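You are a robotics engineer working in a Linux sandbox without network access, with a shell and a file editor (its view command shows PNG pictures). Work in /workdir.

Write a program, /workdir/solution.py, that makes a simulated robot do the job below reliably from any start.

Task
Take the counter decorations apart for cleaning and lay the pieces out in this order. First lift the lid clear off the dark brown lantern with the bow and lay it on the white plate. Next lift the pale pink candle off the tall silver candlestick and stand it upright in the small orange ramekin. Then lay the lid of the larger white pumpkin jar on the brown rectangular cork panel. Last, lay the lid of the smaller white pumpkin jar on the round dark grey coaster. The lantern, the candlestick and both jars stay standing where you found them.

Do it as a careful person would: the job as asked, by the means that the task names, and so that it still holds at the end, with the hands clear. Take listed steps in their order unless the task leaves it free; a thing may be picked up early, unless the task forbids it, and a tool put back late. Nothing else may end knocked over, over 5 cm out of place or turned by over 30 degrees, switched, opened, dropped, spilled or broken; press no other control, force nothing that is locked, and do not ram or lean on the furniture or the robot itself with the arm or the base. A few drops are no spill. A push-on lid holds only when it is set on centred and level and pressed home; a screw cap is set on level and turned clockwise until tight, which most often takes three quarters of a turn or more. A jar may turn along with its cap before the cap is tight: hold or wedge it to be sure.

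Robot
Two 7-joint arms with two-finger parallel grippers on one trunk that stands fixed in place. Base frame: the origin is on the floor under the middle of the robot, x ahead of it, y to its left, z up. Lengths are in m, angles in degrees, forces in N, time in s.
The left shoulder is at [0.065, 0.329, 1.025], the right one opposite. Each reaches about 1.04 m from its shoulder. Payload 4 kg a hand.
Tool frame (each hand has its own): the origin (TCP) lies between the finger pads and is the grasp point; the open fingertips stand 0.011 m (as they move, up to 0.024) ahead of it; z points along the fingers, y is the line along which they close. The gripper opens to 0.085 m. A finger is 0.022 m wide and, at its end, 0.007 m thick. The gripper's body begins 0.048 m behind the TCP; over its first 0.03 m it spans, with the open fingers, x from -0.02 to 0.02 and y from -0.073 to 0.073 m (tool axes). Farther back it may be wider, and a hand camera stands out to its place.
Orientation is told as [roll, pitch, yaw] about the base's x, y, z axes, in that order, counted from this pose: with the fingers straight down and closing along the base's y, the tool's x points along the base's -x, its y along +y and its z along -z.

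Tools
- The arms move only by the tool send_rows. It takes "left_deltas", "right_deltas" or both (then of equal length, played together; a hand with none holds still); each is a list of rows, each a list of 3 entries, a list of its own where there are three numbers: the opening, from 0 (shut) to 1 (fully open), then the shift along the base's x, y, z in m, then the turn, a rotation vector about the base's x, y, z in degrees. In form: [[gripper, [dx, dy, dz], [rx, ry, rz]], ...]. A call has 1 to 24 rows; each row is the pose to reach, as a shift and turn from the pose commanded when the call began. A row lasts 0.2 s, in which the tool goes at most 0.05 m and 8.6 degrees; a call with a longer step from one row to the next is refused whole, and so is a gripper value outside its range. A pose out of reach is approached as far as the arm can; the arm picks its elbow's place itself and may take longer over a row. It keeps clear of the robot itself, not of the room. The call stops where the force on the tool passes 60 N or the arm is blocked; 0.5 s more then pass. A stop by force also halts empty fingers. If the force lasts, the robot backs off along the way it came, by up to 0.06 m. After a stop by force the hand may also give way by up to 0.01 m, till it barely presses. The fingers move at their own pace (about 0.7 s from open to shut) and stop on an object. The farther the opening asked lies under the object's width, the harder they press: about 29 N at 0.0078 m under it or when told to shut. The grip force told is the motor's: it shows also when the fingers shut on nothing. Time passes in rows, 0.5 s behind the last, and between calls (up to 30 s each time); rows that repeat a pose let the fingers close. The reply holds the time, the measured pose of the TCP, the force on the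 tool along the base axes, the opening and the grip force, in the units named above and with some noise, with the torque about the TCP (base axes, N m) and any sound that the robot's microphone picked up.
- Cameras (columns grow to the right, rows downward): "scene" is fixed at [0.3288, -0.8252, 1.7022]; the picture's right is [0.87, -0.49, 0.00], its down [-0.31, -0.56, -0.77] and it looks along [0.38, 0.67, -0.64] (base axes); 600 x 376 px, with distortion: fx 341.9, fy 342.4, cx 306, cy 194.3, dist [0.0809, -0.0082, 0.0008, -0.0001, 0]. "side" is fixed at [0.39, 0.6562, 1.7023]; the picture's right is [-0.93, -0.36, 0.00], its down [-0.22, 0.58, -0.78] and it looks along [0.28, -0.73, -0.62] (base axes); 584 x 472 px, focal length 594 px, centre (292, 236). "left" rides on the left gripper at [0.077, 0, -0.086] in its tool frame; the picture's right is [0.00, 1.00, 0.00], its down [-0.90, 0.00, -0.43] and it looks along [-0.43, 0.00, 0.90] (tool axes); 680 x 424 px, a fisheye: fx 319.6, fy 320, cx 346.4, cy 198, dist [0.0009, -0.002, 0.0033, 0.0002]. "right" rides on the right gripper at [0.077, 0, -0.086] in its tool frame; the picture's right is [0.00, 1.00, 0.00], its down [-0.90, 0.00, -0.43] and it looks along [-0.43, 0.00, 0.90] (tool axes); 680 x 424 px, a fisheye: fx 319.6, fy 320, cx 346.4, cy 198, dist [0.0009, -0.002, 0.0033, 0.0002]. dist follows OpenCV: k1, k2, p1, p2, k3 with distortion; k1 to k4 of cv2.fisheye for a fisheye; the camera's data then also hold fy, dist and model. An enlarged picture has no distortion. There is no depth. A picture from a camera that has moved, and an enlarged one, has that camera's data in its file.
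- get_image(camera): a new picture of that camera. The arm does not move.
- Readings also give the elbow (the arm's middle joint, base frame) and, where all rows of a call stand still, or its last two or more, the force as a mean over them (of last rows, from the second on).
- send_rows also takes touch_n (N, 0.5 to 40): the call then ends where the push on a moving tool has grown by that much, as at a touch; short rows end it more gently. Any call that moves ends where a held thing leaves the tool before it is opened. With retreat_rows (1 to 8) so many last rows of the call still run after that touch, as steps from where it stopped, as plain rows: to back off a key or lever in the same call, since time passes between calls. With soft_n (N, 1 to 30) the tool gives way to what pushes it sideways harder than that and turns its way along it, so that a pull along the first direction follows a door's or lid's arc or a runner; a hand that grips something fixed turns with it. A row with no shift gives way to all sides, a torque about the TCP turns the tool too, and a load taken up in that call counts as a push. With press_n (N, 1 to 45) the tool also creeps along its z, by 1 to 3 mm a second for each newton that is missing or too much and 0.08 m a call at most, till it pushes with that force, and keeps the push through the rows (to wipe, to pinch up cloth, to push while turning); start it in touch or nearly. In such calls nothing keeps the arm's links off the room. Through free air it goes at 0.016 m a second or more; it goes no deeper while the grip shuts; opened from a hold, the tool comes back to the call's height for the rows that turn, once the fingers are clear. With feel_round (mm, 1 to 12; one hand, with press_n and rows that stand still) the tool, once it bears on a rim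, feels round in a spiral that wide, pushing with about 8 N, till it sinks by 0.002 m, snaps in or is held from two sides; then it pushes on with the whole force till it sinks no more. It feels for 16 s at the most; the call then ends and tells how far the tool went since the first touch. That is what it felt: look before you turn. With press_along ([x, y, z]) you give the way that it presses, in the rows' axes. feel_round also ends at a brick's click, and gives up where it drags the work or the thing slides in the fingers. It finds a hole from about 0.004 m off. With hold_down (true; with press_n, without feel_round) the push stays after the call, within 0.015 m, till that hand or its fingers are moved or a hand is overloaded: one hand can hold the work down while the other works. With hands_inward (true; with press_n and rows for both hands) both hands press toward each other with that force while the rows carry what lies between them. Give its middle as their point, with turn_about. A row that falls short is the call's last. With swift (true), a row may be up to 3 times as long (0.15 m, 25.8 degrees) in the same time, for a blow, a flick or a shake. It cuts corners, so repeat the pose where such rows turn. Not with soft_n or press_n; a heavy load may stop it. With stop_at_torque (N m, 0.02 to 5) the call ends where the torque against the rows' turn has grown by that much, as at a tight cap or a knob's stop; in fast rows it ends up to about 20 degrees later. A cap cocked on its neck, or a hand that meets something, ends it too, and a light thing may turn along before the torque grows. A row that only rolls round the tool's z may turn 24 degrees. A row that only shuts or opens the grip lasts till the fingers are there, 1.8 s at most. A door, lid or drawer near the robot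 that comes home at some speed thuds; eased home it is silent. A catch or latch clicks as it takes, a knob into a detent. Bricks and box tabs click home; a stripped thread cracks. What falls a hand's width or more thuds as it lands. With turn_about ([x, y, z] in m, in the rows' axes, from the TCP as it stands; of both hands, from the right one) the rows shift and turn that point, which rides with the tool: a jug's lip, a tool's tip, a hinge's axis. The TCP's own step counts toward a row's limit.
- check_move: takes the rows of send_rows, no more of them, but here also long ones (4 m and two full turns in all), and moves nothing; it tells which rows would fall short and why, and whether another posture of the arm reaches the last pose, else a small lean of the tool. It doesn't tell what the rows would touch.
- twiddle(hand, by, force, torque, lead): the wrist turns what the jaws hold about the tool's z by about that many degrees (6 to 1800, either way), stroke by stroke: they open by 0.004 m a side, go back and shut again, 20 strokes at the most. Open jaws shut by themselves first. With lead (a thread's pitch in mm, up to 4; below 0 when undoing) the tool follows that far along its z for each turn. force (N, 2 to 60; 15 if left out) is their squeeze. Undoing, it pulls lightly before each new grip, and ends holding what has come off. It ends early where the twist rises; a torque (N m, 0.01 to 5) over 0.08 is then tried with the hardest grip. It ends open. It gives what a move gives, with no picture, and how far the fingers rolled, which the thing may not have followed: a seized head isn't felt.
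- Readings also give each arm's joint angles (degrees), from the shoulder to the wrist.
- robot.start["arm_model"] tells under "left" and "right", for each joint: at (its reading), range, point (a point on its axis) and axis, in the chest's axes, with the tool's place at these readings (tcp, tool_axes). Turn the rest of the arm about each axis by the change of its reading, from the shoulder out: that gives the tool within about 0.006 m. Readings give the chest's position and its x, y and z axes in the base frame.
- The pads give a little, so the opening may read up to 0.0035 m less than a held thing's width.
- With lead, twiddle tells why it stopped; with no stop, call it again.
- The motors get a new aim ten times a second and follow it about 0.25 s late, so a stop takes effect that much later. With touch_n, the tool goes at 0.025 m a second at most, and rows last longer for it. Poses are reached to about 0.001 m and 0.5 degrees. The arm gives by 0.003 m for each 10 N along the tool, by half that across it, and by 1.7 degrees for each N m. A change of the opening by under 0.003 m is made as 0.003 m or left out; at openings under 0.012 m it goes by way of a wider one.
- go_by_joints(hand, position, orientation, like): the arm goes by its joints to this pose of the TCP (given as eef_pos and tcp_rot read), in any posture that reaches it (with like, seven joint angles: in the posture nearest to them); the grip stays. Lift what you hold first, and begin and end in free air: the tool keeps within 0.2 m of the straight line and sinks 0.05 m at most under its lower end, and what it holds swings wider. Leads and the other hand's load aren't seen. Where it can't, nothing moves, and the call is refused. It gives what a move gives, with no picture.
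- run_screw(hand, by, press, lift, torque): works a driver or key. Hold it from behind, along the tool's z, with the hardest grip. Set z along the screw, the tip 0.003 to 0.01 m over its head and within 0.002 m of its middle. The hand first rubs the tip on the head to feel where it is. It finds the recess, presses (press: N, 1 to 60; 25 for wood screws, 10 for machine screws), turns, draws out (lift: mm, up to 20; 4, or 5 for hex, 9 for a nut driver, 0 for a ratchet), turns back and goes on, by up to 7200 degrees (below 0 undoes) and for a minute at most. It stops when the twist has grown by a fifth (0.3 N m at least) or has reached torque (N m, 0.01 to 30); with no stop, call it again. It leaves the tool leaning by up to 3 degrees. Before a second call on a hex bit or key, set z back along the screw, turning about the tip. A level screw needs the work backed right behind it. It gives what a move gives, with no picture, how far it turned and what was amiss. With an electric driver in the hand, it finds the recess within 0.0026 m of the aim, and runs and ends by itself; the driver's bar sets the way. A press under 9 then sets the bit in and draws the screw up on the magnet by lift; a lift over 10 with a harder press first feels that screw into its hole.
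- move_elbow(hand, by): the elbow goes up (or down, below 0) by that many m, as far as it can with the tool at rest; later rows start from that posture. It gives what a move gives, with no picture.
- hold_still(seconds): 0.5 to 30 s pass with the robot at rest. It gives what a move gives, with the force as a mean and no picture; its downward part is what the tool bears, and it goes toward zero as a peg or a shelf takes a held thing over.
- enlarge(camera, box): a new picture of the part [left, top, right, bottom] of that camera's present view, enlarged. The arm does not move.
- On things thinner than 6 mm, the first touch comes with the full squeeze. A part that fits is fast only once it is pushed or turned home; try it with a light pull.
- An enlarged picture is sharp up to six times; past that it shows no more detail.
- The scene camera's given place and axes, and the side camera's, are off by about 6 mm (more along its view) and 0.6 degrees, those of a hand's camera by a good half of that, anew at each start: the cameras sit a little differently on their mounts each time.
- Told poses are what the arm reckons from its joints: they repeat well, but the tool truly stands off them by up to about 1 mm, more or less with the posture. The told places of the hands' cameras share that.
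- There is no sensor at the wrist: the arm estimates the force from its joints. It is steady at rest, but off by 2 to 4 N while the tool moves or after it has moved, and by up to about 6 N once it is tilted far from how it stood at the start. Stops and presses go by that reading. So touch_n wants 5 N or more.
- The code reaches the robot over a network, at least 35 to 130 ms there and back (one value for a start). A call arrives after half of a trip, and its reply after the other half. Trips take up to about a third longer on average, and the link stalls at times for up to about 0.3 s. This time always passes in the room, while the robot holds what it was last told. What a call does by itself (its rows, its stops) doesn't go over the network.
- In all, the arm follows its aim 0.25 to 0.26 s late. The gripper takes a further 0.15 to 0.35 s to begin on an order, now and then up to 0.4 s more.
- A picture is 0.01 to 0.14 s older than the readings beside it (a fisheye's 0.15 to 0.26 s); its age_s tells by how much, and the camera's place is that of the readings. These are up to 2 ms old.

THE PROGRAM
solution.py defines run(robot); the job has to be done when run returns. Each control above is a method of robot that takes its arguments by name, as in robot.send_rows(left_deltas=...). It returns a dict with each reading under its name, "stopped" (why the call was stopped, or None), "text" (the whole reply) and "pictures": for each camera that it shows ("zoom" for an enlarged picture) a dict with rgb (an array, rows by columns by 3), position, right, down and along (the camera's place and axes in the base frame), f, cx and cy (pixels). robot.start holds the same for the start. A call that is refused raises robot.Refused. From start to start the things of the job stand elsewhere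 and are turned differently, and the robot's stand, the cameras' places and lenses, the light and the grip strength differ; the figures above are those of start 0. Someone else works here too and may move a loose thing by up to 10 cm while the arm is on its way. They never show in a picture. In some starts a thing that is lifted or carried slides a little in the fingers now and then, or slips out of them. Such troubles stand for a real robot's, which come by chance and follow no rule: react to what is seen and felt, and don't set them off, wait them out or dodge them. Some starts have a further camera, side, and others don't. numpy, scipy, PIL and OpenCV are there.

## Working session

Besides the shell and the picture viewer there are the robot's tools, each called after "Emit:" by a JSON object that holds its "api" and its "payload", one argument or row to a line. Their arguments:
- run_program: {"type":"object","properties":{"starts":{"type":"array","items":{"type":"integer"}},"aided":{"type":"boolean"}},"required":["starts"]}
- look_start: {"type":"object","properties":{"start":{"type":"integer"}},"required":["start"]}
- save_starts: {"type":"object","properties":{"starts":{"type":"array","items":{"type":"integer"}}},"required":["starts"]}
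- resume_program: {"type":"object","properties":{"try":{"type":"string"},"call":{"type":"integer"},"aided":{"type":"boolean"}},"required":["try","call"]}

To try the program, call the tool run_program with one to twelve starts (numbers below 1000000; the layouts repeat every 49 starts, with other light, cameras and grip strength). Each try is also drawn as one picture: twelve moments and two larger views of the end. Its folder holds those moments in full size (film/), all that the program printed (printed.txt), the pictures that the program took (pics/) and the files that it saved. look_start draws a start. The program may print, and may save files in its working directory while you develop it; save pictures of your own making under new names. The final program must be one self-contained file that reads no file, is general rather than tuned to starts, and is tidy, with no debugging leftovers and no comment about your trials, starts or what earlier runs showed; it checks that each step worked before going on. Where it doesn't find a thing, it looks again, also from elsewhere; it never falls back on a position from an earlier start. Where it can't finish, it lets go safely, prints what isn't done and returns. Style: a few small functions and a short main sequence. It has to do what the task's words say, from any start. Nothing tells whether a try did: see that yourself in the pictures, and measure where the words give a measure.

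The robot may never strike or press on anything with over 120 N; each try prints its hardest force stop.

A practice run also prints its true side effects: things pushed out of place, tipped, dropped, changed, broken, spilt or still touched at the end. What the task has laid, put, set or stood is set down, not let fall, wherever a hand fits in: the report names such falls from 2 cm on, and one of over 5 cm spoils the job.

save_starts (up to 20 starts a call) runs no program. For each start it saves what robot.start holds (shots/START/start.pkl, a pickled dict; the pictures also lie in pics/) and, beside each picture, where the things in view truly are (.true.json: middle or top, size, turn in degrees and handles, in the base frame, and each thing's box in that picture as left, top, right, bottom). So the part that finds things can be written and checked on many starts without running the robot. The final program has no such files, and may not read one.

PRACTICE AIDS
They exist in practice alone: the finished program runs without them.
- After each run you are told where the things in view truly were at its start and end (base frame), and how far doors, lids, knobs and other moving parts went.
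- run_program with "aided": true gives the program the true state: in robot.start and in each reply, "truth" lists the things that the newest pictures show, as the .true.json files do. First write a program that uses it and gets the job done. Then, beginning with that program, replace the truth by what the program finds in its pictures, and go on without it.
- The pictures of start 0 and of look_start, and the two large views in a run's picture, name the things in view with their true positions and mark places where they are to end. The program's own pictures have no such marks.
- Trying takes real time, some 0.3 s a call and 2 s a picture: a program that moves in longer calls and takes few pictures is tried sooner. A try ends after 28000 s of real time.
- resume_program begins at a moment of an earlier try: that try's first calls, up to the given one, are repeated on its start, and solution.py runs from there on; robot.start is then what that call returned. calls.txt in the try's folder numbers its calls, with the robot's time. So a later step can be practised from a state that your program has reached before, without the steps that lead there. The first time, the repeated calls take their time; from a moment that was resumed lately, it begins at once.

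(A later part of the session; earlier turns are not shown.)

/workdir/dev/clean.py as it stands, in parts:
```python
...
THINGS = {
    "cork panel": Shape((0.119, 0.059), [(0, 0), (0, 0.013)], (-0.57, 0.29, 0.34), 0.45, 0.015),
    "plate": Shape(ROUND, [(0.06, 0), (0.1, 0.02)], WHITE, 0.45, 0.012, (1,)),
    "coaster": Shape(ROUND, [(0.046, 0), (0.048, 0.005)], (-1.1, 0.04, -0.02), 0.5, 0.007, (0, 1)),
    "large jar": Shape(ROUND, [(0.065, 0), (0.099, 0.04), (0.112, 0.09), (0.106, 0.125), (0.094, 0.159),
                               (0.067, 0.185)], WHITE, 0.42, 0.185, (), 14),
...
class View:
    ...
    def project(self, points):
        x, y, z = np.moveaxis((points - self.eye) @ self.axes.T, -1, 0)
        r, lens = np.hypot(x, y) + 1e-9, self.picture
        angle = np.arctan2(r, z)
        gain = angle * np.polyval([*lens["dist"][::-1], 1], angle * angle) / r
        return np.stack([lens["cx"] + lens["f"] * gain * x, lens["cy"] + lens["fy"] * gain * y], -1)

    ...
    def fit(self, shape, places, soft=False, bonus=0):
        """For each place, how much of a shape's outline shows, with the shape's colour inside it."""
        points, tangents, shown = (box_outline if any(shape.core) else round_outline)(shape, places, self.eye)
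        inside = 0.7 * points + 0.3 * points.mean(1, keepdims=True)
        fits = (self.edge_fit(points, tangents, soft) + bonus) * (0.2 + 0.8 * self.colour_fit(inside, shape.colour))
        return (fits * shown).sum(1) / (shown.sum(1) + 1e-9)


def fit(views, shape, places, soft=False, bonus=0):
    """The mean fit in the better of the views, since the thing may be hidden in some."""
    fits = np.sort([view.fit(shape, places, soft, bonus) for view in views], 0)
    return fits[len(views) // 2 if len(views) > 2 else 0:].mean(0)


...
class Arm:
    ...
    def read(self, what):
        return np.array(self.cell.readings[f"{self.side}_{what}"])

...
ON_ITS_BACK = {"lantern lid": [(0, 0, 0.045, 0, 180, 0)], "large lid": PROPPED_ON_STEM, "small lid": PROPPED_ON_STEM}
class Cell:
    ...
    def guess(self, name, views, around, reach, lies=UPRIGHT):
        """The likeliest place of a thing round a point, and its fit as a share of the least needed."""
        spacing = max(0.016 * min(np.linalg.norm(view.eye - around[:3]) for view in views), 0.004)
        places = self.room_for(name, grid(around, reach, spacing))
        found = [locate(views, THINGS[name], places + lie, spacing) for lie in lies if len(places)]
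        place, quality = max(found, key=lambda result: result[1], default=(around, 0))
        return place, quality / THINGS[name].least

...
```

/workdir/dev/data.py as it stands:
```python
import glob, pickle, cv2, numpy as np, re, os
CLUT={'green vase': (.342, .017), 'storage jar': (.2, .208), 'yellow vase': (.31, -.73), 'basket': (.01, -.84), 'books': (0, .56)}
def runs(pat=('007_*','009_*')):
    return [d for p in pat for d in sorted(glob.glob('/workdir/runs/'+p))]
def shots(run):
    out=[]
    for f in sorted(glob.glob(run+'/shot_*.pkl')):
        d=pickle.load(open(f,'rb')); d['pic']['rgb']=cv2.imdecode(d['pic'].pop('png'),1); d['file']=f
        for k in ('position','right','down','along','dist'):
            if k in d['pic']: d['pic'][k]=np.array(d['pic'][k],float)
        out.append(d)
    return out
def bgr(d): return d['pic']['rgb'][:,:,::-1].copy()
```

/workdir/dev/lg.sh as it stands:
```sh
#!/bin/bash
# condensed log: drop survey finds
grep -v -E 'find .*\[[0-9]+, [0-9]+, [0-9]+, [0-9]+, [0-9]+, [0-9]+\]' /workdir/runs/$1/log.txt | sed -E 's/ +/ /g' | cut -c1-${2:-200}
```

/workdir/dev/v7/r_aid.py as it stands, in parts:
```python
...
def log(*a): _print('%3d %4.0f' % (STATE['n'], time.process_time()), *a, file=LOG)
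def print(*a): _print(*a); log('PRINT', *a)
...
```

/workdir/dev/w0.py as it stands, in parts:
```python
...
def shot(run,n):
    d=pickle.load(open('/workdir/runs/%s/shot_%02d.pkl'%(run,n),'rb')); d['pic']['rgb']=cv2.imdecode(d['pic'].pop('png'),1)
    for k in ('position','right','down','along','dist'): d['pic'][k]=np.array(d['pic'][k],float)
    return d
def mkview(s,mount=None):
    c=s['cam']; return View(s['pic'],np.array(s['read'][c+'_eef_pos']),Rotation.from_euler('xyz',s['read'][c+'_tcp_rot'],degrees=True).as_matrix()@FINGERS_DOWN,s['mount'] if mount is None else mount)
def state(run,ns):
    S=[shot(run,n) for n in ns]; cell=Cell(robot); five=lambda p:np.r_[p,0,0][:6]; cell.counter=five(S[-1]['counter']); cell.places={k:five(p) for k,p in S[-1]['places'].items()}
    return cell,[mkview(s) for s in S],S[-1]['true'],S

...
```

```bash
cd /workdir/dev; ./lg.sh 052_start106 190 | grep -n -B12 -A22 'out of reach' | cut -d- -f2- | head -60; echo; ./lg.sh 052_start108 170 | grep -E 'HOLD|PRINT|find|confirm|MOVED|touch|lie' | head -60
```

```text
 44 50 choose left () [ 4.902 55.722 0.28 ] gap 0.109
 44 50 travel left [ 0.506 0.017 1.062 4.902 48.278 0. ] gap 0.109
 47 50 confirm lantern lid 9 ok q 0.74 err [0.3 0.5 0.4]
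 47 50 travel right [ 0.3 -0.33 1.3 0. 60. 0. ] gap 0.168
 49 51 travel left [ 0.3 0.33 1.3 0. 60. 0. ] gap 0.110
 52 51 choose right ['candle'] [52.188 88.275] gap 0.020
 52 53 travel right [ 0.614 0.348 1.3 52.188 88.275 0. ] gap 0.055
 56 54 confirm candle 10 ok q 0.37 err [-0.9 -1. 0. ]
 59 54 HOLD candle [-0.0131 0.0004 0.0017] tilt 0.0 w 0.026 0.026 tcp [ 0.6678 0.4192 1.3271 52.4015 88.4037 -0.1088]
 59 54 choose right ['ramekin'] [ 8.323 -8.405 -0.002 0. ] gap 0.009
 59 56 travel right [ 0.96 0.121 1.048 8.323 79.87 0. ] minx 0.67 maxz 1.33 gap 0.024
 59 56 carry 41/35 36/33 30/32 25/30 20/27 15/25 10/22 7/19 4/15 2/11 0/7
27: 60 56 PRINT Trouble: the right arm fell short: out of reach.
 60 56 travel left [ 0.3 0.33 1.3 0. 60. 0. ] gap 0.172
 63 58 travel right [ 0.669 0.419 1.328 52.188 88.275 0. ] minx 0.67 maxz 1.33 gap 0.023
 63 58 carry 41/7 38/12 35/16 31/19 28/22 24/25 20/28 15/30 10/32 5/33 0/35
 66 58 stopped stopped in row 18 (right hand): the force on the tool changed by as much as was 
 66 58 touch True dz 0.9 w 0.0255
 68 60 travel right [ 0.3 -0.33 1.3 0. 60. 0. ] gap 0.057
 94 74 choose right ['candle'] [45.189 87.929] gap 0.023
 94 75 travel right [ 0.606 0.355 1.301 45.189 87.929 0. ] gap 0.061
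 98 75 confirm candle 17 ok q 0.43 err [-0. 0.3 0. ]
101 76 choose right ['ramekin'] [ 9.952 -8.975 -0.004 0.002] gap 0.009
101 78 travel right [ 0.959 0.124 1.046 9.952 78.955 0. ] minx 0.67 maxz 1.33 gap 0.024
101 78 carry 41/35 34/34 29/32 23/30 19/27 15/24 11/21 7/18 5/14 2/11 0/7
102 78 choose left () [-61.196 40.66 0.434] gap 0.028
102 80 travel left [ 0.815 0.371 1.121 -61.196 63.34 0. ] gap 0.026
105 80 watch ramekin [18] share 1.98 err [-0.4 1.3 0. ]
109 80 stopped stopped in row 14 (right hand): the force on the tool changed by as much as was 
109 80 touch True dz 2.7 w 0.0255
110 80 MOVED send_rows candle [ 0.959 0.124 0.918 -123. 9. 0.971] -> [ 0.951 0.122 0.919 -123. 0. 0.969] L [ 0.8143 0.3713 1.1211 -61.268 63.3003 -0.1348] R [ 0.9604 0.1243 0.9828 10.3239 79
111 82 travel left [ 0.3 0.33 1.3 0. 60. 0. ] gap 0.028
113 84 travel right [ 0.3 -0.33 1.3 0. 60. 0. ] gap 0.027
116 85 choose left () [12.239 44.783 0.28 ] gap 0.044
116 87 travel left [ 0.794 0.086 1.032 12.239 59.217 0. ] gap 0.044

 28 46 confirm lantern lid 7 ok q 0.57 err [-0.1 -0. 0. ]
 31 46 HOLD lantern lid [-0.014 -0.0004 0.0368] tilt 0.0 w 0.0424 0.0424 tcp [ 0.6397 0.1997 1.2383 -0.9408 24.1 -0.0913]
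 38 50 touch True dz 2.9 w 0.0424
 47 52 confirm lantern lid 9 ok q 0.81 err [-1.1 2.9 1.9]
 55 54 confirm candle 10 ok q 0.50 err [-2.2 0.3 0. ]
 58 54 HOLD candle [-0.0354 0.0014 0.0098] tilt 3.0 w 0.0212 0.0248 tcp [ 0.6201 0.3722 1.3317 40.6918 76.6002 0.0695]
 58 54 PRINT Trouble: the candle does not sit well in the fingers.
 63 54 touch True dz 20.2 w 0.0212
 93 70 confirm candle 17 ok q 0.50 err [-3.6 0.3 0. ]
 96 70 HOLD candle [-0.0159 0.0018 0.0036] tilt 0.0 w 0.0244 0.0244 tcp [ 0.618 0.3735 1.3313 40.5054 76.6001 -0.0463]
104 73 touch True dz 0.9 w 0.0244
114 77 confirm candle 19 ok q 0.49 err [-0.9 -1.1 0.9]
122 80 confirm large lid 20 ok q 0.28 err [-2.7 3.1 0. ]
124 80 MOVED send_rows large lid [ 0.88 -0.13 1.1 -90. 0. 1.131] -> [ 0.88 -0.125 1.099 -90. 3. 1.134] L [ 0.2998 0.3304 1.2998 -0.1595 59.9003 -0.1505] R [ 0.8682 -0.124
125 80 HOLD large lid [-0.0187 0.0012 0.0162] tilt 8.0 w 0.0216 0.0228 tcp [ 0.8682 -0.128 1.1977 -1.9948 77.7384 -0.9789]
126 82 HOLD large lid [-0.2425 0.057 0.0071] tilt 123.0 w 0.0 0.0228 tcp [ 0.7358 -0.1855 1.1951 -7.2587 77.7059 -0.3834]
126 82 PRINT Trouble: the right arm fell short: stopped in row 6 (right hand): the held thing left the tool; the commanded pose is now the measured one.
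165 144 lie [ 0.7395 -0.2798 0.9566 16.7312 140.5931 149.8369]
165 144 find large lid [29, 30] reach 0.02 NO q 0.25 err [ 55.5 -41.8 83.6]
179 192 lie [ 0.8928 -0.2663 1.1297 -13.3621 134.024 179.4145]
179 192 find large lid [33, 34] reach 0.02 NO q 0.24 err [208.8 -28.3 256.7]
193 226 lie [ 0.5668 0.9882 0.9767 -12.7623 134.5968 132.5259]
193 226 find large lid [37, 38] reach 0.02 NO q 0.16 err [-117.2 1226.2 103.7]
208 274 lie [ 0.7519 -0.0678 0.9611 -9.7493 136.2527 143.5106]
208 274 find large lid [41, 42] reach 0.02 NO q 0.23 err [ 67.9 170.2 88.1]
222 322 lie [ 0.7023 -0.247 0.9794 -18.5061 124.5189 148.3633]
222 322 find large lid [45, 46] reach 0.02 ok q 0.40 err [ 18.3 -9. 106.4]
228 323 PRINT Trouble: the large lid does not sit well in the fingers.
229 323 HOLD large lid [-0.0021 -0.0207 0.0765] tilt 125.0 w 0.016 0.016 tcp [ 0.6572 -0.2265 1.0326 58.2529 4.63 -34.8122]
232 323 touch True dz 1.8 w 0.016
270 371 lie [ 0.7039 -0.25 0.9743 6.9719 122.5331 148.3186]
270 371 find large lid [55, 56] reach 0.02 ok q 0.44 err [ 20.9 -12. 101.3]
277 374 HOLD large lid [-0.0021 -0.0184 0.0718] tilt 124.0 w 0.0184 0.0188 tcp [ 0.6599 -0.2284 1.0673 58.2899 3.3337 -32.8558]
278 377 HOLD large lid [ 0.0005 -0.0186 0.0713] tilt 72.0 w 0.0184 0.0188 tcp [ 0.6147 -0.2178 1.113 7.078 5.6561 20.4084]
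279 377 HOLD large lid [-0.0001 -0.0149 0.0743] tilt 27.0 w 0.0176 0.0188 tcp [ 0.5693 -0.2893 1.0255 -37.4267 0.291 69.8998]
281 377 touch True dz 12.3 w 0.0176
282 377 MOVED send_rows large lid [ 0.615 -0.23 0.923 72. 27. 0.988] -> [ 0.613 -0.234 0.924 72. 22. 0.983] L [ 0.3002 0.3283 1.3 -0.1343 60.3009 -0.2477] R [ 0.5697 -0.2
283 377 MOVED send_rows large lid [ 0.613 -0.234 0.924 72. 22. 0.983] -> [ 0.595 -0.255 0.93 70. 0. 0.961] L [ 0.3003 0.3283 1.3 -0.1343 60.3009 -0.2477] R [ 0.5376 -0.33
321 409 confirm large lid 65 ok q 0.54 err [-0.7 1.8 -0.7]
324 409 HOLD large lid [-0.0125 0.0022 0.035 ] tilt 6.0 w 0.0212 0.022 tcp [ 0.5884 -0.2518 1.0426 -0.6003 29.9002 0.1734]
325 410 HOLD large lid [-0.016 0.0019 0.0398] tilt 7.0 w 0.0208 0.022 tcp [ 0.5747 -0.2394 1.0354 1.6009 30.3002 0.1727]
330 413 touch True dz 23.1 w 0.0208
331 413 MOVED send_rows large lid [ 0.578 -0.242 0.937 73. 7. 0.978] -> [ 0.58 -0.238 0.93 71. 0. 0.961] L [ 0.4783 0.0024 1.0107 -67.1635 78.1051 -0.3505] R [ 0.5723 -0.
339 417 confirm large lid 67 ok q 0.23 err [-4.9 -3.1 23.1]
347 421 confirm small lid 68 ok q 0.36 err [0.2 2.4 0. ]
349 421 MOVED send_rows small lid [ 0.85 -0.345 1.08 -90. 0. 1.111] -> [ 0.85 -0.34 1.079 -90. 6. 1.116] L [ 0.3001 0.3298 1.3003 0.1601 60.1003 0.1495] R [ 0.8404 -0.339
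350 421 HOLD small lid [-0.0187 0.0018 0.0141] tilt 8.0 w 0.022 0.022 tcp [ 0.8413 -0.346 1.1763 -0.0423 77.4107 -0.5234]
357 426 touch True dz -0.0 w 0.0216
366 431 confirm small lid 70 ok q 0.49 err [-2.3 1.6 -0. ]
```

```bash
cd /workdir/dev && cat > w51.py <<'P'
import glob,re,sys,numpy as np
rows=[]
for d in sorted(sum([glob.glob('/workdir/runs/%s_*'%p) for p in sys.argv[1:]],[])):
    try: L=open(d+'/log.txt').read().split('\n')
    except: continue
    for i,l in enumerate(L):
        m=re.search(r'confirm (large lid|small lid) \d+ ok q (\S+) err \[(.*?)\]',l)
        if not m: continue
        nxt=[]
        for k in L[i+1:]:
            if 'confirm' in k: break
            nxt.append(k)
        t=' '.join(nxt)
        if not re.search(r"choose right \['(cork panel|coaster)'\]|sit well|left the tool",t): continue
        e=np.array(m.group(3).split(),float)
        H=re.findall(r'HOLD \w+ lid \[(.*?)\] tilt (\S+) w (\S+) (\S+)',t)
        tcp=re.findall(r'HOLD .*?tcp \[(.*?)\]',t)
        rows.append((d[-12:],m.group(1)[0],float(m.group(2)),e[0],e[1],[float(h[1]) for h in H][:3],[float(h[2]) for h in H][:3],'LOST' if ('left the tool' in t) else 'bad' if 'sit well' in t else ''))
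print(len(rows))
ey=np.array([r[4] for r in rows]); ex=np.array([r[3] for r in rows]); print('ey',ey.mean().round(2),ey.std().round(2),np.percentile(abs(ey),[50,90,99]).round(1),'ex',ex.mean().round(2),ex.std().round(2))
for r in rows:
    if r[-1] or abs(r[4])>1.8: print(*r)
P
python3 w51.py 029 043 046 048 050 052; grep -n -E '^ *(59|60|61)\b' /workdir/runs/052_start106/calls.txt | cut -c1-200
```

```text
83
ey 0.17 1.09 [0.6 1.9 2.6] ex -1.09 0.93
/029_start22 l 0.39 -1.5 0.1 [6.0, 0.0] [0.0221, 0.0] LOST
/029_start22 l 0.54 -1.2 -0.3 [6.0, 0.0] [0.0221, 0.0] LOST
/029_start22 l 0.54 -1.0 0.3 [0.0] [0.0] LOST
/029_start27 s 0.34 -1.1 -0.4 [7.0, 129.0, 127.0] [0.0219, 0.0, 0.0] LOST
/043_start35 l 0.3 -0.1 1.1 [0.0] [0.0] LOST
/046_start64 l 0.28 -1.5 1.9 [7.0] [0.0219] 
/046_start64 s 0.36 -0.2 2.5 [] [] 
/046_start68 l 0.29 -1.3 2.0 [7.0, 125.0, 149.0] [0.0216, 0.0, 0.0] LOST
/048_start64 s 0.37 -0.5 0.3 [0.0] [0.0] LOST
/048_start69 s 0.32 -0.9 -1.4 [137.0, 136.0, 138.0] [0.0, 0.0, 0.0204] LOST
/048_start71 l 0.29 -0.6 -1.9 [7.0] [0.0221] 
/050_start74 s 0.33 -2.7 1.9 [] [] 
/050_start77 l 0.31 -2.2 -1.6 [0.0] [0.0] LOST
/050_start77 s 0.34 -2.0 -0.6 [130.0, 131.0, 133.0] [0.0, 0.0, 0.0] LOST
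/050_start81 l 0.31 -1.0 1.9 [7.0] [0.022] 
052_start105 l 0.3 -2.1 -2.0 [8.0] [0.0219] 
052_start107 s 0.31 -3.6 -2.4 [] [] 
052_start108 l 0.28 -2.7 3.1 [8.0, 123.0, 125.0] [0.0216, 0.0, 0.016] LOST
052_start108 s 0.36 0.2 2.4 [8.0] [0.022] 
59:59 152.4 s send_rows
60:60 159.0 s send_rows
61:61 159.8 s send_rows
```

```bash
cd /workdir/dev && cat > w52.py <<'P'
from w0 import *
run='052_start108'
cell,V,T,S=state(run,list(range(21,31))); print(T['large lid'], cell.places.keys())
c=np.r_[T['large lid'][:2],T['large lid'][5]]
ims=[]
for v in V:
    u=v.project(c[None,None])[0,0]; x,y=int(u[0]),int(u[1]); h=80
    im=cv2.copyMakeBorder(v.picture['rgb'][:,:,::-1],h,h,h,h,0)[y:y+2*h,x:x+2*h]; ims.append(cv2.resize(im,(288,288),interpolation=cv2.INTER_CUBIC))
cv2.imwrite('o.png',np.vstack([np.hstack(ims[:5]),np.hstack(ims[5:])]))
cell2,V2,_,_=state(run,[45,46])
p,sh=cell2.guess('large lid',V2,np.r_[0.70,-0.248,.915],0.02,ON_ITS_BACK['large lid']); print(p,sh)
print([round(v.fit(THINGS['large lid'],p[None])[0],2) for v in V])
off_wall=np.r_[cell.counter[0]-0.1,-0.1855,.915]
for k in range(4): print(cell.guess('large lid',V[6:8],off_wall,0.2,ON_ITS_BACK['large lid']))
P
python3 w52.py
```

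```text
[  0.684  -0.238   0.873 -55.    123.      0.957] dict_keys(['cork panel', 'plate', 'coaster', 'large jar', 'small jar', 'basket', 'lantern', 'green vase', 'yellow vase', 'storage jar', 'candlestick', 'ramekin', 'small lid', 'lantern lid', 'candle'])
[  0.706  -0.247   0.972   5.891 121.959 148.317] 1.3472381293213576
[np.float64(0.22), np.float64(0.19), np.float64(0.22), np.float64(0.34), np.float64(0.41), np.float64(0.27), np.float64(0.28), np.float64(0.33), np.float64(0.46), np.float64(0.28)]
(array([  0.707,  -0.251,   0.971, -13.412, 123.36 , 149.252]), np.float64(1.221857144341247))
(array([  0.708,  -0.248,   0.972,   1.794, 123.056, 148.192]), np.float64(1.190992782261882))
(array([  0.706,  -0.249,   0.974, -17.156, 123.075, 149.352]), np.float64(1.3667651769736497))
(array([  0.706,  -0.25 ,   0.974, -15.675, 123.543, 148.914]), np.float64(1.399248724186836))
```

View /workdir/dev/o.png

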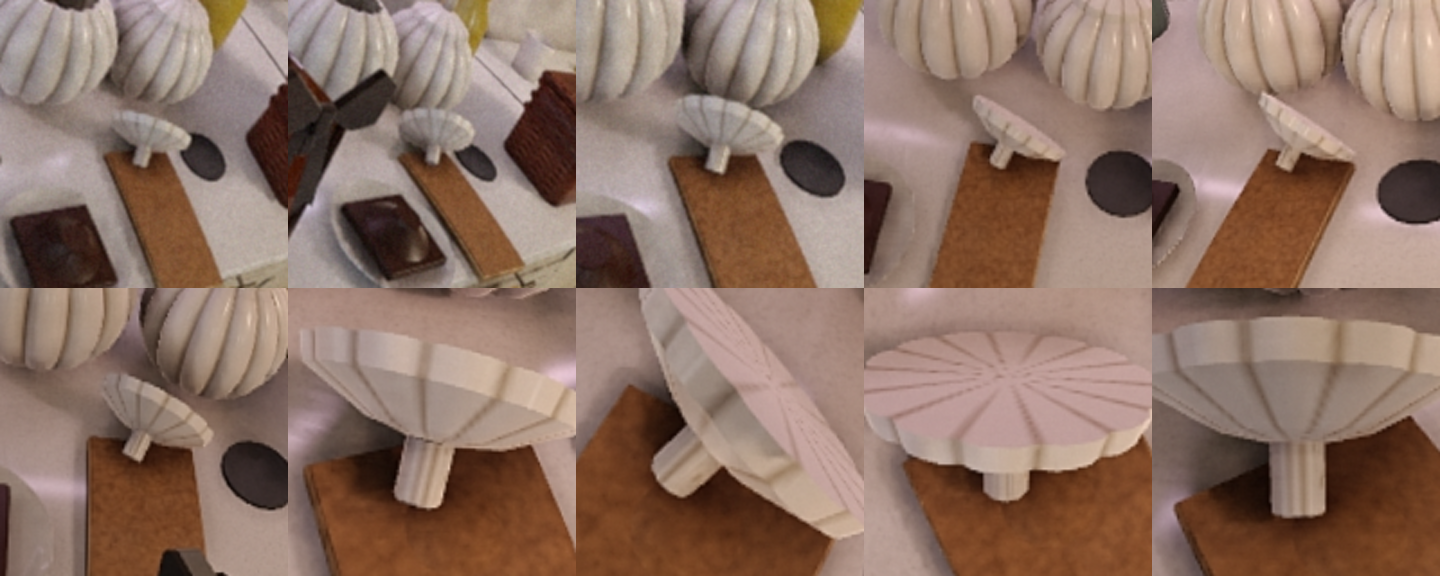

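```bash
cd /workdir/runs && grep -A1 -H '  lie' */log.txt | grep -v '^--' | sed -E 's/ +/ /g; s/\/log.txt[:-] ?[0-9]+ [0-9]+//' | paste - - | sed -E 's/\t[0-9]+_start[0-9]+//' | cut -c1-190; ls ../dev/w*.py | tr '\n' ' '
```

```text
035_start27 lie [ 1.0508 -0.6911 0.9569 180.4526 131.9793] find small lid [7, 8] reach 0.16 NO q 0.36 err [ 432.8 -311.1 81.9]
035_start27 lie [ 1.0012 -0.2684 0.9641 185.9007 133.6464] find small lid [9, 10] reach 0.16 NO q 0.35 err [383.2 111.6 89.1]
035_start27 lie [ 0.6053 -0.3561 0.969 290.7464 131.8119] find small lid [11, 12] reach 0.16 NO q 0.42 err [-12.7 23.9 94. ]
035_start27 lie [ 0.6434 0.0999 0.9728 268.6922 126.4173] find small lid [13, 14] reach 0.16 NO q 0.27 err [ 25.4 479.9 97.8]
035_start27 lie [ 0.9207 -0.2681 0.9604 274.5828 113.4856] find small lid [15, 16] reach 0.16 NO q 0.25 err [302.7 111.9 85.4]
035_start27 lie [ 0.8171 0.2528 0.9532 179.8467 114.3014] find small lid [17, 18] reach 0.16 ok q 0.43 err [199.1 632.8 78.2]
035_start27 lie [ 1.0488 -0.6918 0.9592 180.7942 132.2657] find small lid [25, 26] reach 0.16 NO q 0.36 err [ 430.8 -311.8 84.2]
035_start27 lie [ 0.8591 -0.2966 1.1397 181.153 136.4966] find small lid [27, 28] reach 0.16 NO q 0.35 err [241.1 83.4 264.7]
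035_start27 lie [ 0.9354 0.1265 0.9711 17.6247 118.3822] find small lid [29, 30] reach 0.16 NO q 0.29 err [317.4 506.5 96.1]
035_start27 lie [ 0.6414 0.1 0.9718 267.7276 126.8433] find small lid [31, 32] reach 0.16 NO q 0.27 err [ 23.4 480. 96.8]
035_start27 lie [ 0.9233 -0.2701 0.9722 273.3621 115.9932] find small lid [33, 34] reach 0.16 NO q 0.27 err [305.3 109.9 97.2]
035_start27 lie [ 0.8357 0.2576 0.9779 184.4787 143.3068] find small lid [35, 36] reach 0.16 NO q 0.28 err [217.7 637.6 102.9]
035_start27 lie [ 0.6243 -0.3462 0.958 290.0307 126.0406] find small lid [37, 38] reach 0.16 NO q 0.33 err [ 6.3 33.8 83. ]
035_start27 lie [ 1.0557 -0.6902 0.953 180.1954 132.1278] find small lid [45, 46] reach 0.16 NO q 0.37 err [ 437.7 -310.2 78. ]
035_start27 lie [ 1.0103 -0.2834 0.9745 182.7721 135.0433] find small lid [47, 48] reach 0.16 NO q 0.34 err [392.3 96.6 99.5]
035_start27 lie [ 0.9325 0.1262 0.978 12.718 120.5476] find small lid [49, 50] reach 0.16 NO q 0.27 err [314.5 506.2 103. ]
035_start27 lie [ 0.6392 0.0999 0.9731 269.7323 126.8328] find small lid [51, 52] reach 0.16 NO q 0.28 err [ 21.2 479.9 98.1]
035_start27 lie [ 0.9142 -0.264 0.9629 272.6691 118.3055] find small lid [53, 54] reach 0.16 NO q 0.26 err [296.2 116. 87.9]
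035_start27 lie [ 0.815 0.251 0.9569 180.6221 112.7872] find small lid [55, 56] reach 0.16 NO q 0.41 err [197. 631. 81.9]
035_start27 lie [ 0.6209 -0.3478 0.9609 298.9022 126.1286] find small lid [57, 58] reach 0.16 NO q 0.26 err [ 2.9 32.2 85.9]
036_start27 lie [ 1.055 -0.6857 0.9524 -2.7539 132.742 180.0826] find small lid [9, 10] reach 0.02 ok q 0.40 err [ 437. -305.7 77.4]
036_start27 lie [ 1.0499 -0.689 0.9586 -25.7185 132.6699 179.8382] find small lid [26, 27] reach 0.02 ok q 0.41 err [ 431.9 -309. 83.6]
037_start27 lie [ 0.6065 -0.3579 0.9651 -13.6134 128.9369 296.3509] find small lid [9, 10] reach 0.02 ok q 0.57 err [-11.5 22.1 90.1]
038_start30 lie [ 0.6572 0.5765 0.969 -5.7869 113.7733 306.6028] find small lid [9, 10] reach 0.02 NO q 0.16 err [ -44.8 1032.5 100. ]
038_start30 lie [ 0.6819 -0.4565 0.9667 -5.2495 139.1039 1.2967] find small lid [13, 14] reach 0.02 ok q 0.51 err [-20.1 -0.5 97.7]
038_start30 lie [ 0.6719 -0.4565 0.9671 -19.801 139.5073 -4.7329] find small lid [23, 24] reach 0.02 ok q 0.55 err [-20.1 2.5 99.1]
040_start30 lie [ 0.5719 0.5134 0.967 -1.8434 126.5455 276.4361] find small lid [9, 10] reach 0.02 NO q 0.21 err [-130.1 969.4 98. ]
040_start30 lie [ 0.6812 -0.4562 0.9675 -4.6798 139.639 361.5392] find small lid [13, 14] reach 0.02 ok q 0.52 err [-20.8 -0.2 98.5]
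041_start53 lie [ 0.6576 -0.3206 0.9961 -18.9253 145.1607 127.3542] find small lid [9, 10] reach 0.02 NO q 0.22 err [ 1.6 173.4 131.1]
041_start53 lie [ 1.0059 -0.2723 0.9693 -2.6068 121.9532 179.8671] find small lid [13, 14] reach 0.02 ok q 0.43 err [349.9 221.7 104.3]
041_start53 lie [ 0.6135 -0.3453 0.9612 -24.4429 123.3592 271.8002] find small lid [23, 24] reach 0.02 NO q 0.20 err [-42.5 148.7 96.2]
041_start53 lie [ 0.8747 -0.3036 1.1218 2.074 130.4231 176.8003] find small lid [27, 28] reach 0.02 NO q 0.25 err [218.7 190.4 256.8]
041_start53 lie [ 0.68 -0.4989 0.9668 3.3512 129.5231 167.441 ] find small lid [31, 32] reach 0.02 ok q 0.48 err [ 24. -4.9 101.8]
041_start53 lie [ 0.6213 -0.3516 0.9698 0.0778 124.0885 270.437 ] find small lid [41, 42] reach 0.02 NO q 0.20 err [85.3 92.4 55.8]
041_start53 lie [ 1.0034 -0.3526 0.964 -5.8914 127.3389 180.7477] find small lid [45, 46] reach 0.02 ok q 0.45 err [467.4 91.4 50. ]
042_start53 lie [ 0.68 -0.4994 0.967 2.911 130.1732 167.4744] find small lid [9, 10] reach 0.02 ok q 0.47 err [ 24. -5.4 102. ]
044_start78 lie [ 0.7303 -0.0544 0.9607 13.7457 185.5026 -0.6266] find lantern lid [9, 10] reach 0.02 ok q 0.69 err [ 2.3 0.6 48.7]
044_start78 lie [ 0.7328 -0.0513 0.9583 2.8076 182.138 -6.0233] find lantern lid [19, 20] reach 0.02 ok q 0.51 err [ 4.8 3.7 46.3]
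044_start78 lie [ 0.7324 -0.0511 0.9587 16.6194 181.8662 0.6147] find lantern lid [29, 30] reach 0.02 ok q 0.51 err [ 4.4 3.9 46.7]
045_start78 lie [ 0.731 -0.0549 0.9578 15.3847 184.8505 0.7075] find lantern lid [9, 10] reach 0.02 ok q 0.62 err [ 3. 0.1 45.8]
046_start68 lie [ 0.5974 -0.3127 0.9721 9.43 149.8103 313.6475] find large lid [22, 23] reach 0.02 ok q 0.63 err [ -9.6 12.3 100.1]
048_start69 lie [ 0.6716 -0.307 0.9673 6.9984 135.8093 133.0392] find small lid [32, 33] reach 0.02 ok q 0.53 err [ 14.6 -15. 98.3]
050_start77 lie [ 0.6906 -0.3372 0.9708 -17.1789 128.5365 156.0349] find small lid [41, 42] reach 0.02 ok q 0.55 err [ 17.6 -11.2 107.8]
050_start77 lie [ 0.5743 -0.321 0.9643 -8.8696 133.2205 11.6585] find small lid [51, 52] reach 0.02 ok q 0.58 err [-23.7 -6. 92.3]
052_start108 lie [ 0.7395 -0.2798 0.9566 16.7312 140.5931 149.8369] find large lid [29, 30] reach 0.02 NO q 0.25 err [ 55.5 -41.8 83.6]
052_start108 lie [ 0.8928 -0.2663 1.1297 -13.3621 134.024 179.4145] find large lid [33, 34] reach 0.02 NO q 0.24 err [208.8 -28.3 256.7]
052_start108 lie [ 0.5668 0.9882 0.9767 -12.7623 134.5968 132.5259] find large lid [37, 38] reach 0.02 NO q 0.16 err [-117.2 1226.2 103.7]
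052_start108 lie [ 0.7519 -0.0678 0.9611 -9.7493 136.2527 143.5106] find large lid [41, 42] reach 0.02 NO q 0.23 err [ 67.9 170.2 88.1]
052_start108 lie [ 0.7023 -0.247 0.9794 -18.5061 124.5189 148.3633] find large lid [45, 46] reach 0.02 ok q 0.40 err [ 18.3 -9. 106.4]
052_start108 lie [ 0.7039 -0.25 0.9743 6.9719 122.5331 148.3186] find large lid [55, 56] reach 0.02 ok q 0.44 err [ 20.9 -12. 101.3]
../dev/w0.py ../dev/w1.py ../dev/w10.py ../dev/w11.py ../dev/w2.py ../dev/w20.py ../dev/w21.py ../dev/w22.py ../dev/w23.py ../dev/w24.py ../dev/w25.py ../dev/w26.py ../dev/w27.py ../dev/w28.py ../dev/w29.py ../dev/w3.py ../dev/w30.py ../dev/w31.py ../dev/w32.py ../dev/w33.py ../dev/w34.py ../dev/w4.py ../dev/w40.py ../dev/w41.py ../dev/w42.py ../dev/w43.py ../dev/w5.py ../dev/w50.py ../dev/w51.py ../dev/w52.py ../dev/w6.py ../dev/w7.py ../dev/w8.py ../dev/w9.py 
```

```bash
cd /workdir/dev && cat > w53.py <<'P'
from w0 import *
import re
CASES=[('037_start27',7,'small lid',[0.6065,-0.3579,0.9651]),('038_start30',11,'small lid',[0.6819,-0.4565,0.9667]),('041_start53',29,'small lid',[0.68,-0.4989,0.9668]),('042_start53',7,'small lid',[0.68,-0.4994,0.967]),
('044_start78',7,'lantern lid',[0.7303,-0.0544,0.9607]),('046_start68',20,'large lid',[0.5974,-0.3127,0.9721]),('048_start69',30,'small lid',[0.6716,-0.307,0.9673]),('050_start77',39,'small lid',[0.6906,-0.3372,0.9708]),
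('050_start77',49,'small lid',[0.5743,-0.321,0.9643]),('052_start108',27,'large lid',[0.706,-0.249,0.974]),('052_start108',43,'large lid',[0.706,-0.249,0.974]),('052_start108',53,'large lid',[0.706,-0.249,0.974])]
if __name__=='__main__':
  for run,n,name,true in CASES[int(sys.argv[1])::2]:
    cell,V,T,S=state(run,list(range(n,n+4))); true=np.array(true)
    off=np.r_[cell.counter[0]-0.1,np.mean([v.eye[1] for v in V[:2]]),.915]
    t=time.time(); G=[cell.guess(name,V[:2],off,0.2,ON_ITS_BACK[name]) for k in range(5)]; t=(time.time()-t)/5
    F=[cell.guess(name,V[2:],g[0],0.02,ON_ITS_BACK[name]) for g in G[:3]]
    print(run,n,'t %.0f'%t,'first',['%.0f/%.2f'%(1e3*np.linalg.norm(g[0][:3]-true),g[1]) for g in G],'then',['%.0f/%.2f'%(1e3*np.linalg.norm(g[0][:3]-true),g[1]) for g in F],flush=True)
P
(OMP_NUM_THREADS=1 timeout 570 python3 w53.py 0 > a0.txt & OMP_NUM_THREADS=1 timeout 570 python3 w53.py 1 > a1.txt; wait); cat a0.txt a1.txt
```

```text
037_start27 7 t 17 first ['1/1.91', '2/1.90', '1/1.95', '1/1.86', '1/1.87'] then ['1/2.09', '1/2.05', '2/2.07']
041_start53 29 t 25 first ['2/1.41', '5/1.38', '2/1.44', '8/1.40', '4/1.42'] then ['1/1.63', '1/1.71', '1/1.68']
044_start78 7 t 1 first ['2/1.86', '3/1.88', '6/1.77', '4/1.86', '3/1.86'] then ['0/2.40', '2/2.36', '2/2.38']
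048_start69 30 t 23 first ['2/1.73', '1/1.72', '1/1.75', '3/1.70', '1/1.73'] then ['2/1.93', '0/1.82', '1/1.84']
050_start77 49 t 17 first ['1/2.01', '0/2.03', '1/2.05', '1/2.01', '4/1.96'] then ['0/2.04', '1/2.08', '1/2.04']
038_start30 11 t 14 first ['1/1.16', '1/1.16', '3/1.13', '2/1.18', '2/1.11'] then ['2/1.81', '1/1.81', '1/1.78']
042_start53 7 t 25 first ['2/1.42', '3/1.40', '8/1.40', '4/1.44', '2/1.44'] then ['1/1.71', '1/1.66', '1/1.64']
046_start68 20 t 30 first ['3/1.29', '1/1.08', '4/1.09', '3/1.26', '3/1.28'] then ['5/2.17', '4/2.12', '1/2.27']
050_start77 39 t 22 first ['7/1.57', '8/1.59', '11/1.57', '9/1.55', '9/1.59'] then ['3/1.85', '1/1.96', '6/1.91']
```

```bash
cd /workdir/dev && sed -i 's/CASES\[int(sys.argv\[1\])::2\]/[CASES[int(k)] for k in sys.argv[1:]]/' w53.py && (OMP_NUM_THREADS=1 timeout 570 python3 w53.py 9 11 > a0.txt & OMP_NUM_THREADS=1 timeout 570 python3 w53.py 10 > a1.txt; wait); cat a0.txt a1.txt; ./lg.sh 052_start108 170 | sed -n '/^126/,/^166/p' | grep -E 'travel|choose|find'
```

```text
052_start108 27 t 27 first ['5/1.20', '15/0.86', '7/1.01', '12/1.10', '2/1.35'] then ['3/1.51', '1/1.50', '1/1.58']
052_start108 53 t 20 first ['1/1.71', '4/1.54', '3/1.59', '2/1.67', '2/1.66'] then ['2/1.59', '2/1.52', '2/1.60']
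052_start108 43 t 31 first ['3/1.56', '0/1.63', '5/1.41', '3/1.60', '4/1.53'] then ['1/1.49', '2/1.60', '1/1.58']
126 82 travel left [ 0.3 0.33 1.3 0. 60. 0. ] gap 0.173
129 83 travel right [ 0.3 -0.33 1.3 0. 60. 0. ] gap 0.082
153 104 choose right () [-15. 54.712 0.28 ] gap 0.074
153 104 travel right [ 0.594 -0.147 1.059 -15. 49.288 0. ] gap 0.074
156 104 choose right () [28.748 55.15 0.28 ] gap 0.125
156 104 travel right [ 0.608 -0.255 1.06 28.748 48.85 0. ] gap 0.075
159 139 choose right () [-27.815 68.506 0.28 ] gap 0.094
159 139 travel right [ 0.647 -0.223 1.108 -27.815 35.494 0. ] gap 0.094
162 140 choose right () [-30.219 40.381 0.28 ] gap 0.069
162 140 travel right [ 0.602 -0.191 1.036 -30.219 63.619 0. ] gap 0.069
165 144 find large lid [29, 30] reach 0.02 NO q 0.25 err [ 55.5 -41.8 83.6]
165 144 travel right [ 0.3 -0.33 1.3 0. 60. 0. ] gap 0.068
167 144 choose right () [-15. 45.461 0.28 ] gap 0.061
167 145 travel right [ 0.72 -0.086 1.219 -15. 58.539 0. ] gap 0.061
170 145 choose right () [15. 45.527 0.28 ] gap 0.061
170 145 travel right [ 0.72 -0.17 1.219 15. 58.473 0. ] gap 0.061
173 187 choose right () [-1.405 52.381 0.28 ] gap 0.045
173 187 travel right [ 0.718 -0.261 1.236 -1.405 51.619 0. ] gap 0.045
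176 187 choose right () [-21.397 38.353 0.28 ] gap 0.093
176 187 travel right [ 0.708 -0.202 1.196 -21.397 65.647 0. ] gap 0.044
179 192 find large lid [33, 34] reach 0.02 NO q 0.24 err [208.8 -28.3 256.7]
179 193 travel right [ 0.3 -0.33 1.3 0. 60. 0. ] gap 0.092
181 193 choose left () [-15. 67.285 0.284] gap 0.035
181 193 travel left [ 0.475 0.868 1.092 -15. 36.715 0. ] gap 0.035
184 194 choose left () [20.228 67.568 0.284] gap 0.036
184 195 travel left [ 0.479 0.796 1.092 20.228 36.432 0. ] gap 0.036
187 221 choose left () [45. 75. 0.28] gap 0.072
187 221 travel left [ 0.476 0.95 1.129 45. 29. 0. ] gap 0.035
190 222 choose left () [ 0.17 26.621 0.28 ] gap 0.089
190 222 travel left [ 0.363 1.019 1.003 0.17 77.379 0. ] gap 0.025
193 226 find large lid [37, 38] reach 0.02 NO q 0.16 err [-117.2 1226.2 103.7]
193 226 travel left [ 0.3 0.33 1.3 0. 60. 0. ] gap 0.088
196 226 choose right () [-15. 64.738 0.28 ] gap 0.030
196 227 travel right [ 0.663 0.032 1.083 -15. 39.262 0. ] gap 0.030
199 227 choose right () [15. 53.408 0.28 ] gap 0.076
199 227 travel right [ 0.639 -0.039 1.056 15. 50.592 0. ] gap 0.030
202 268 choose right () [-24.261 66.677 0.28 ] gap 0.068
202 268 travel right [ 0.663 -0.009 1.114 -24.261 37.323 0. ] gap 0.068
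205 269 choose right () [-14.47 40.048 0.28 ] gap 0.055
205 269 travel right [ 0.607 -0.016 1.045 -14.47 63.952 0. ] gap 0.055
208 274 find large lid [41, 42] reach 0.02 NO q 0.23 err [ 67.9 170.2 88.1]
208 274 travel right [ 0.3 -0.33 1.3 0. 60. 0. ] gap 0.055
210 274 choose right () [-17.831 51.929 0.28 ] gap 0.093
210 274 travel right [ 0.64 -0.203 1.052 -17.831 52.071 0. ] gap 0.093
213 275 choose right () [15. 50.166 0.28 ] gap 0.086
213 276 travel right [ 0.634 -0.29 1.047 15. 53.834 0. ] gap 0.085
216 316 choose right () [-19.209 73.871 0.28 ] gap 0.154
216 316 travel right [ 0.611 -0.217 1.127 -19.209 30.129 0. ] gap 0.086
219 317 choose right () [-28.819 40.895 0.28 ] gap 0.067
219 317 travel right [ 0.558 -0.168 1.046 -28.819 63.105 0. ] gap 0.067
222 322 find large lid [45, 46] reach 0.02 ok q 0.40 err [ 18.3 -9. 106.4]
222 322 travel right [ 0.3 -0.33 1.3 0. 60. 0. ] gap 0.067
225 323 choose right ['large lid', 'cork panel'] [ 0.709 0.499 4.265 -0.08 -0.127] gap 0.080
225 323 travel right [ 0.636 -0.216 1.064 58.236 4.265 -34.599] gap 0.023
228 323 travel left [ 0.3 0.33 1.3 0. 60. 0. ] gap 0.173
234 324 travel right [ 0.3 -0.33 1.3 0. 60. 0. ] gap 0.018
258 344 choose right () [-25.198 56.02 0.28 ] gap 0.096
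258 344 travel right [ 0.449 -0.176 1.062 -25.198 47.98 0. ] gap 0.096
261 345 choose right () [56.879 55.724 0.28 ] gap 0.074
261 347 travel right [ 0.501 -0.359 1.062 56.879 48.276 0. ] gap 0.074
264 366 choose right () [-18.986 74.11 0.28 ] gap 0.151
264 366 travel right [ 0.61 -0.217 1.131 -18.986 29.89 0. ] gap 0.075
267 366 choose right () [-33.266 40.511 0.28 ] gap 0.069
267 366 travel right [ 0.563 -0.156 1.049 -33.266 63.489 0. ] gap 0.069
270 371 find large lid [55, 56] reach 0.02 ok q 0.44 err [ 20.9 -12. 101.3]
270 373 travel right [ 0.3 -0.33 1.3 0. 60. 0. ] gap 0.047
273 374 choose right ['large lid', 'cork panel'] [ 0.855 0.387 3.453 -0.089 -0.26 ] gap 0.077
273 374 travel right [ 0.641 -0.219 1.061 58.059 3.453 -32.623] gap 0.023
277 375 choose right ['cork panel'] [52.506 20. 0.028 -0.001] gap 0.022
277 377 travel right [ 0.569 -0.289 1.026 -37.494 0. 70. ] minx 0.57 maxz 1.13 gap 0.025
283 377 travel left [ 0.3 0.33 1.3 0. 60. 0. ] gap 0.173
285 377 travel right [ 0.3 -0.33 1.3 0. 60. 0. ] gap 0.016
309 401 choose right () [-25.792 55.869 0.28 ] gap 0.095
309 401 travel right [ 0.45 -0.175 1.062 -25.792 48.131 0. ] gap 0.095
312 401 choose right () [56.2 55.653 0.28 ] gap 0.075
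312 403 travel right [ 0.499 -0.358 1.061 56.2 48.347 0. ] gap 0.075
315 406 travel right [ 0.3 -0.33 1.3 0. 60. 0. ] gap 0.043
318 408 choose right ['large lid'] [-0.433 30. ] gap 0.045
318 408 travel right [ 0.544 -0.252 1.093 -0.433 30. 0. ] gap 0.091
324 409 choose right ['cork panel'] [ 1.493 0.22 -0. -0. ] gap 0.023
324 410 travel right [ 0.575 -0.239 1.035 1.493 30.22 0. ] minx 0.57 maxz 1.05 gap 0.046
325 410 choose left () [-67.297 25.743 0.365] gap 0.023
325 412 travel left [ 0.479 0.002 1.011 -67.297 78.257 0. ] gap 0.023
332 415 travel left [ 0.3 0.33 1.3 0. 60. 0. ] gap 0.023
334 416 travel right [ 0.3 -0.33 1.3 0. 60. 0. ] gap 0.016
336 416 choose right () [55.756 61.291 0.28 ] gap 0.087
336 417 travel right [ 0.502 -0.349 1.075 55.756 42.709 0. ] gap 0.087
339 417 travel left [ 0.3 0.33 1.3 0. 60. 0. ] gap 0.173
341 417 travel right [ 0.3 -0.33 1.3 0. 60. 0. ] gap 0.087
344 418 choose right ['small lid'] [ 0.27 78. ] gap 0.029
344 420 travel right [ 0.754 -0.343 1.17 0.27 78. 0. ] gap 0.049
350 421 choose right ['coaster'] [17.505 0.135 -0. 0. ] gap 0.014
350 422 travel right [ 0.665 -0.385 1.015 17.505 78.135 0. ] minx 0.65 maxz 1.18 gap 0.025
351 423 choose left () [-66.41 32.527 0.365] gap 0.033
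351 425 travel left [ 0.575 -0.157 1.041 -66.41 71.473 0. ] gap 0.033
359 428 travel left [ 0.3 0.33 1.3 0. 60. 0. ] gap 0.031
361 430 travel right [ 0.3 -0.33 1.3 0. 60. 0. ] gap 0.034
363 430 choose right () [-20.888 53.133 0.28 ] gap 0.044
363 431 travel right [ 0.535 -0.332 1.055 -20.888 50.867 0. ] gap 0.044
366 431 travel left [ 0.3 0.33 1.3 0. 60. 0. ] gap 0.172
368 431 travel right [ 0.3 -0.33 1.3 0. 60. 0. ] gap 0.045
370 431 travel right [ 0.3 -0.33 1.3 0. 60. 0. ] gap 0.173
372 432 travel left [ 0.3 0.33 1.3 0. 60. 0. ] gap 0.173
```

```bash
cd /workdir/dev && cat > w54.py <<'P'
from w0 import *
run='050_start82'
cell,V,T,S=state(run,list(range(18,24))); 
B=[mkview(shot(run,n),S[n-1]['mount']) for n in range(1,7)]
rows=[]
for a,b in list(zip(V,B))[:3]:
    print(np.abs(a.eye-b.eye).max(), np.degrees(np.abs(a.axes-b.axes).max()))
    d=np.linalg.norm(cv2.GaussianBlur((a.colour-b.colour)*np.float32([1,2,2]),(0,0),1.5),axis=2)
    rows.append(np.hstack([a.picture['rgb'][:300,:,::-1],cv2.cvtColor(np.clip(d*600,0,255).astype(np.uint8),cv2.COLOR_GRAY2BGR)[:300]]))
cv2.imwrite('o.png',np.vstack(rows))
P
python3 w54.py
```

```text
0.000506499182035991 0.3040258432178733
0.0005016281034336267 0.09751548062570081
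0.0010117168423624534 0.5494554854457104
```

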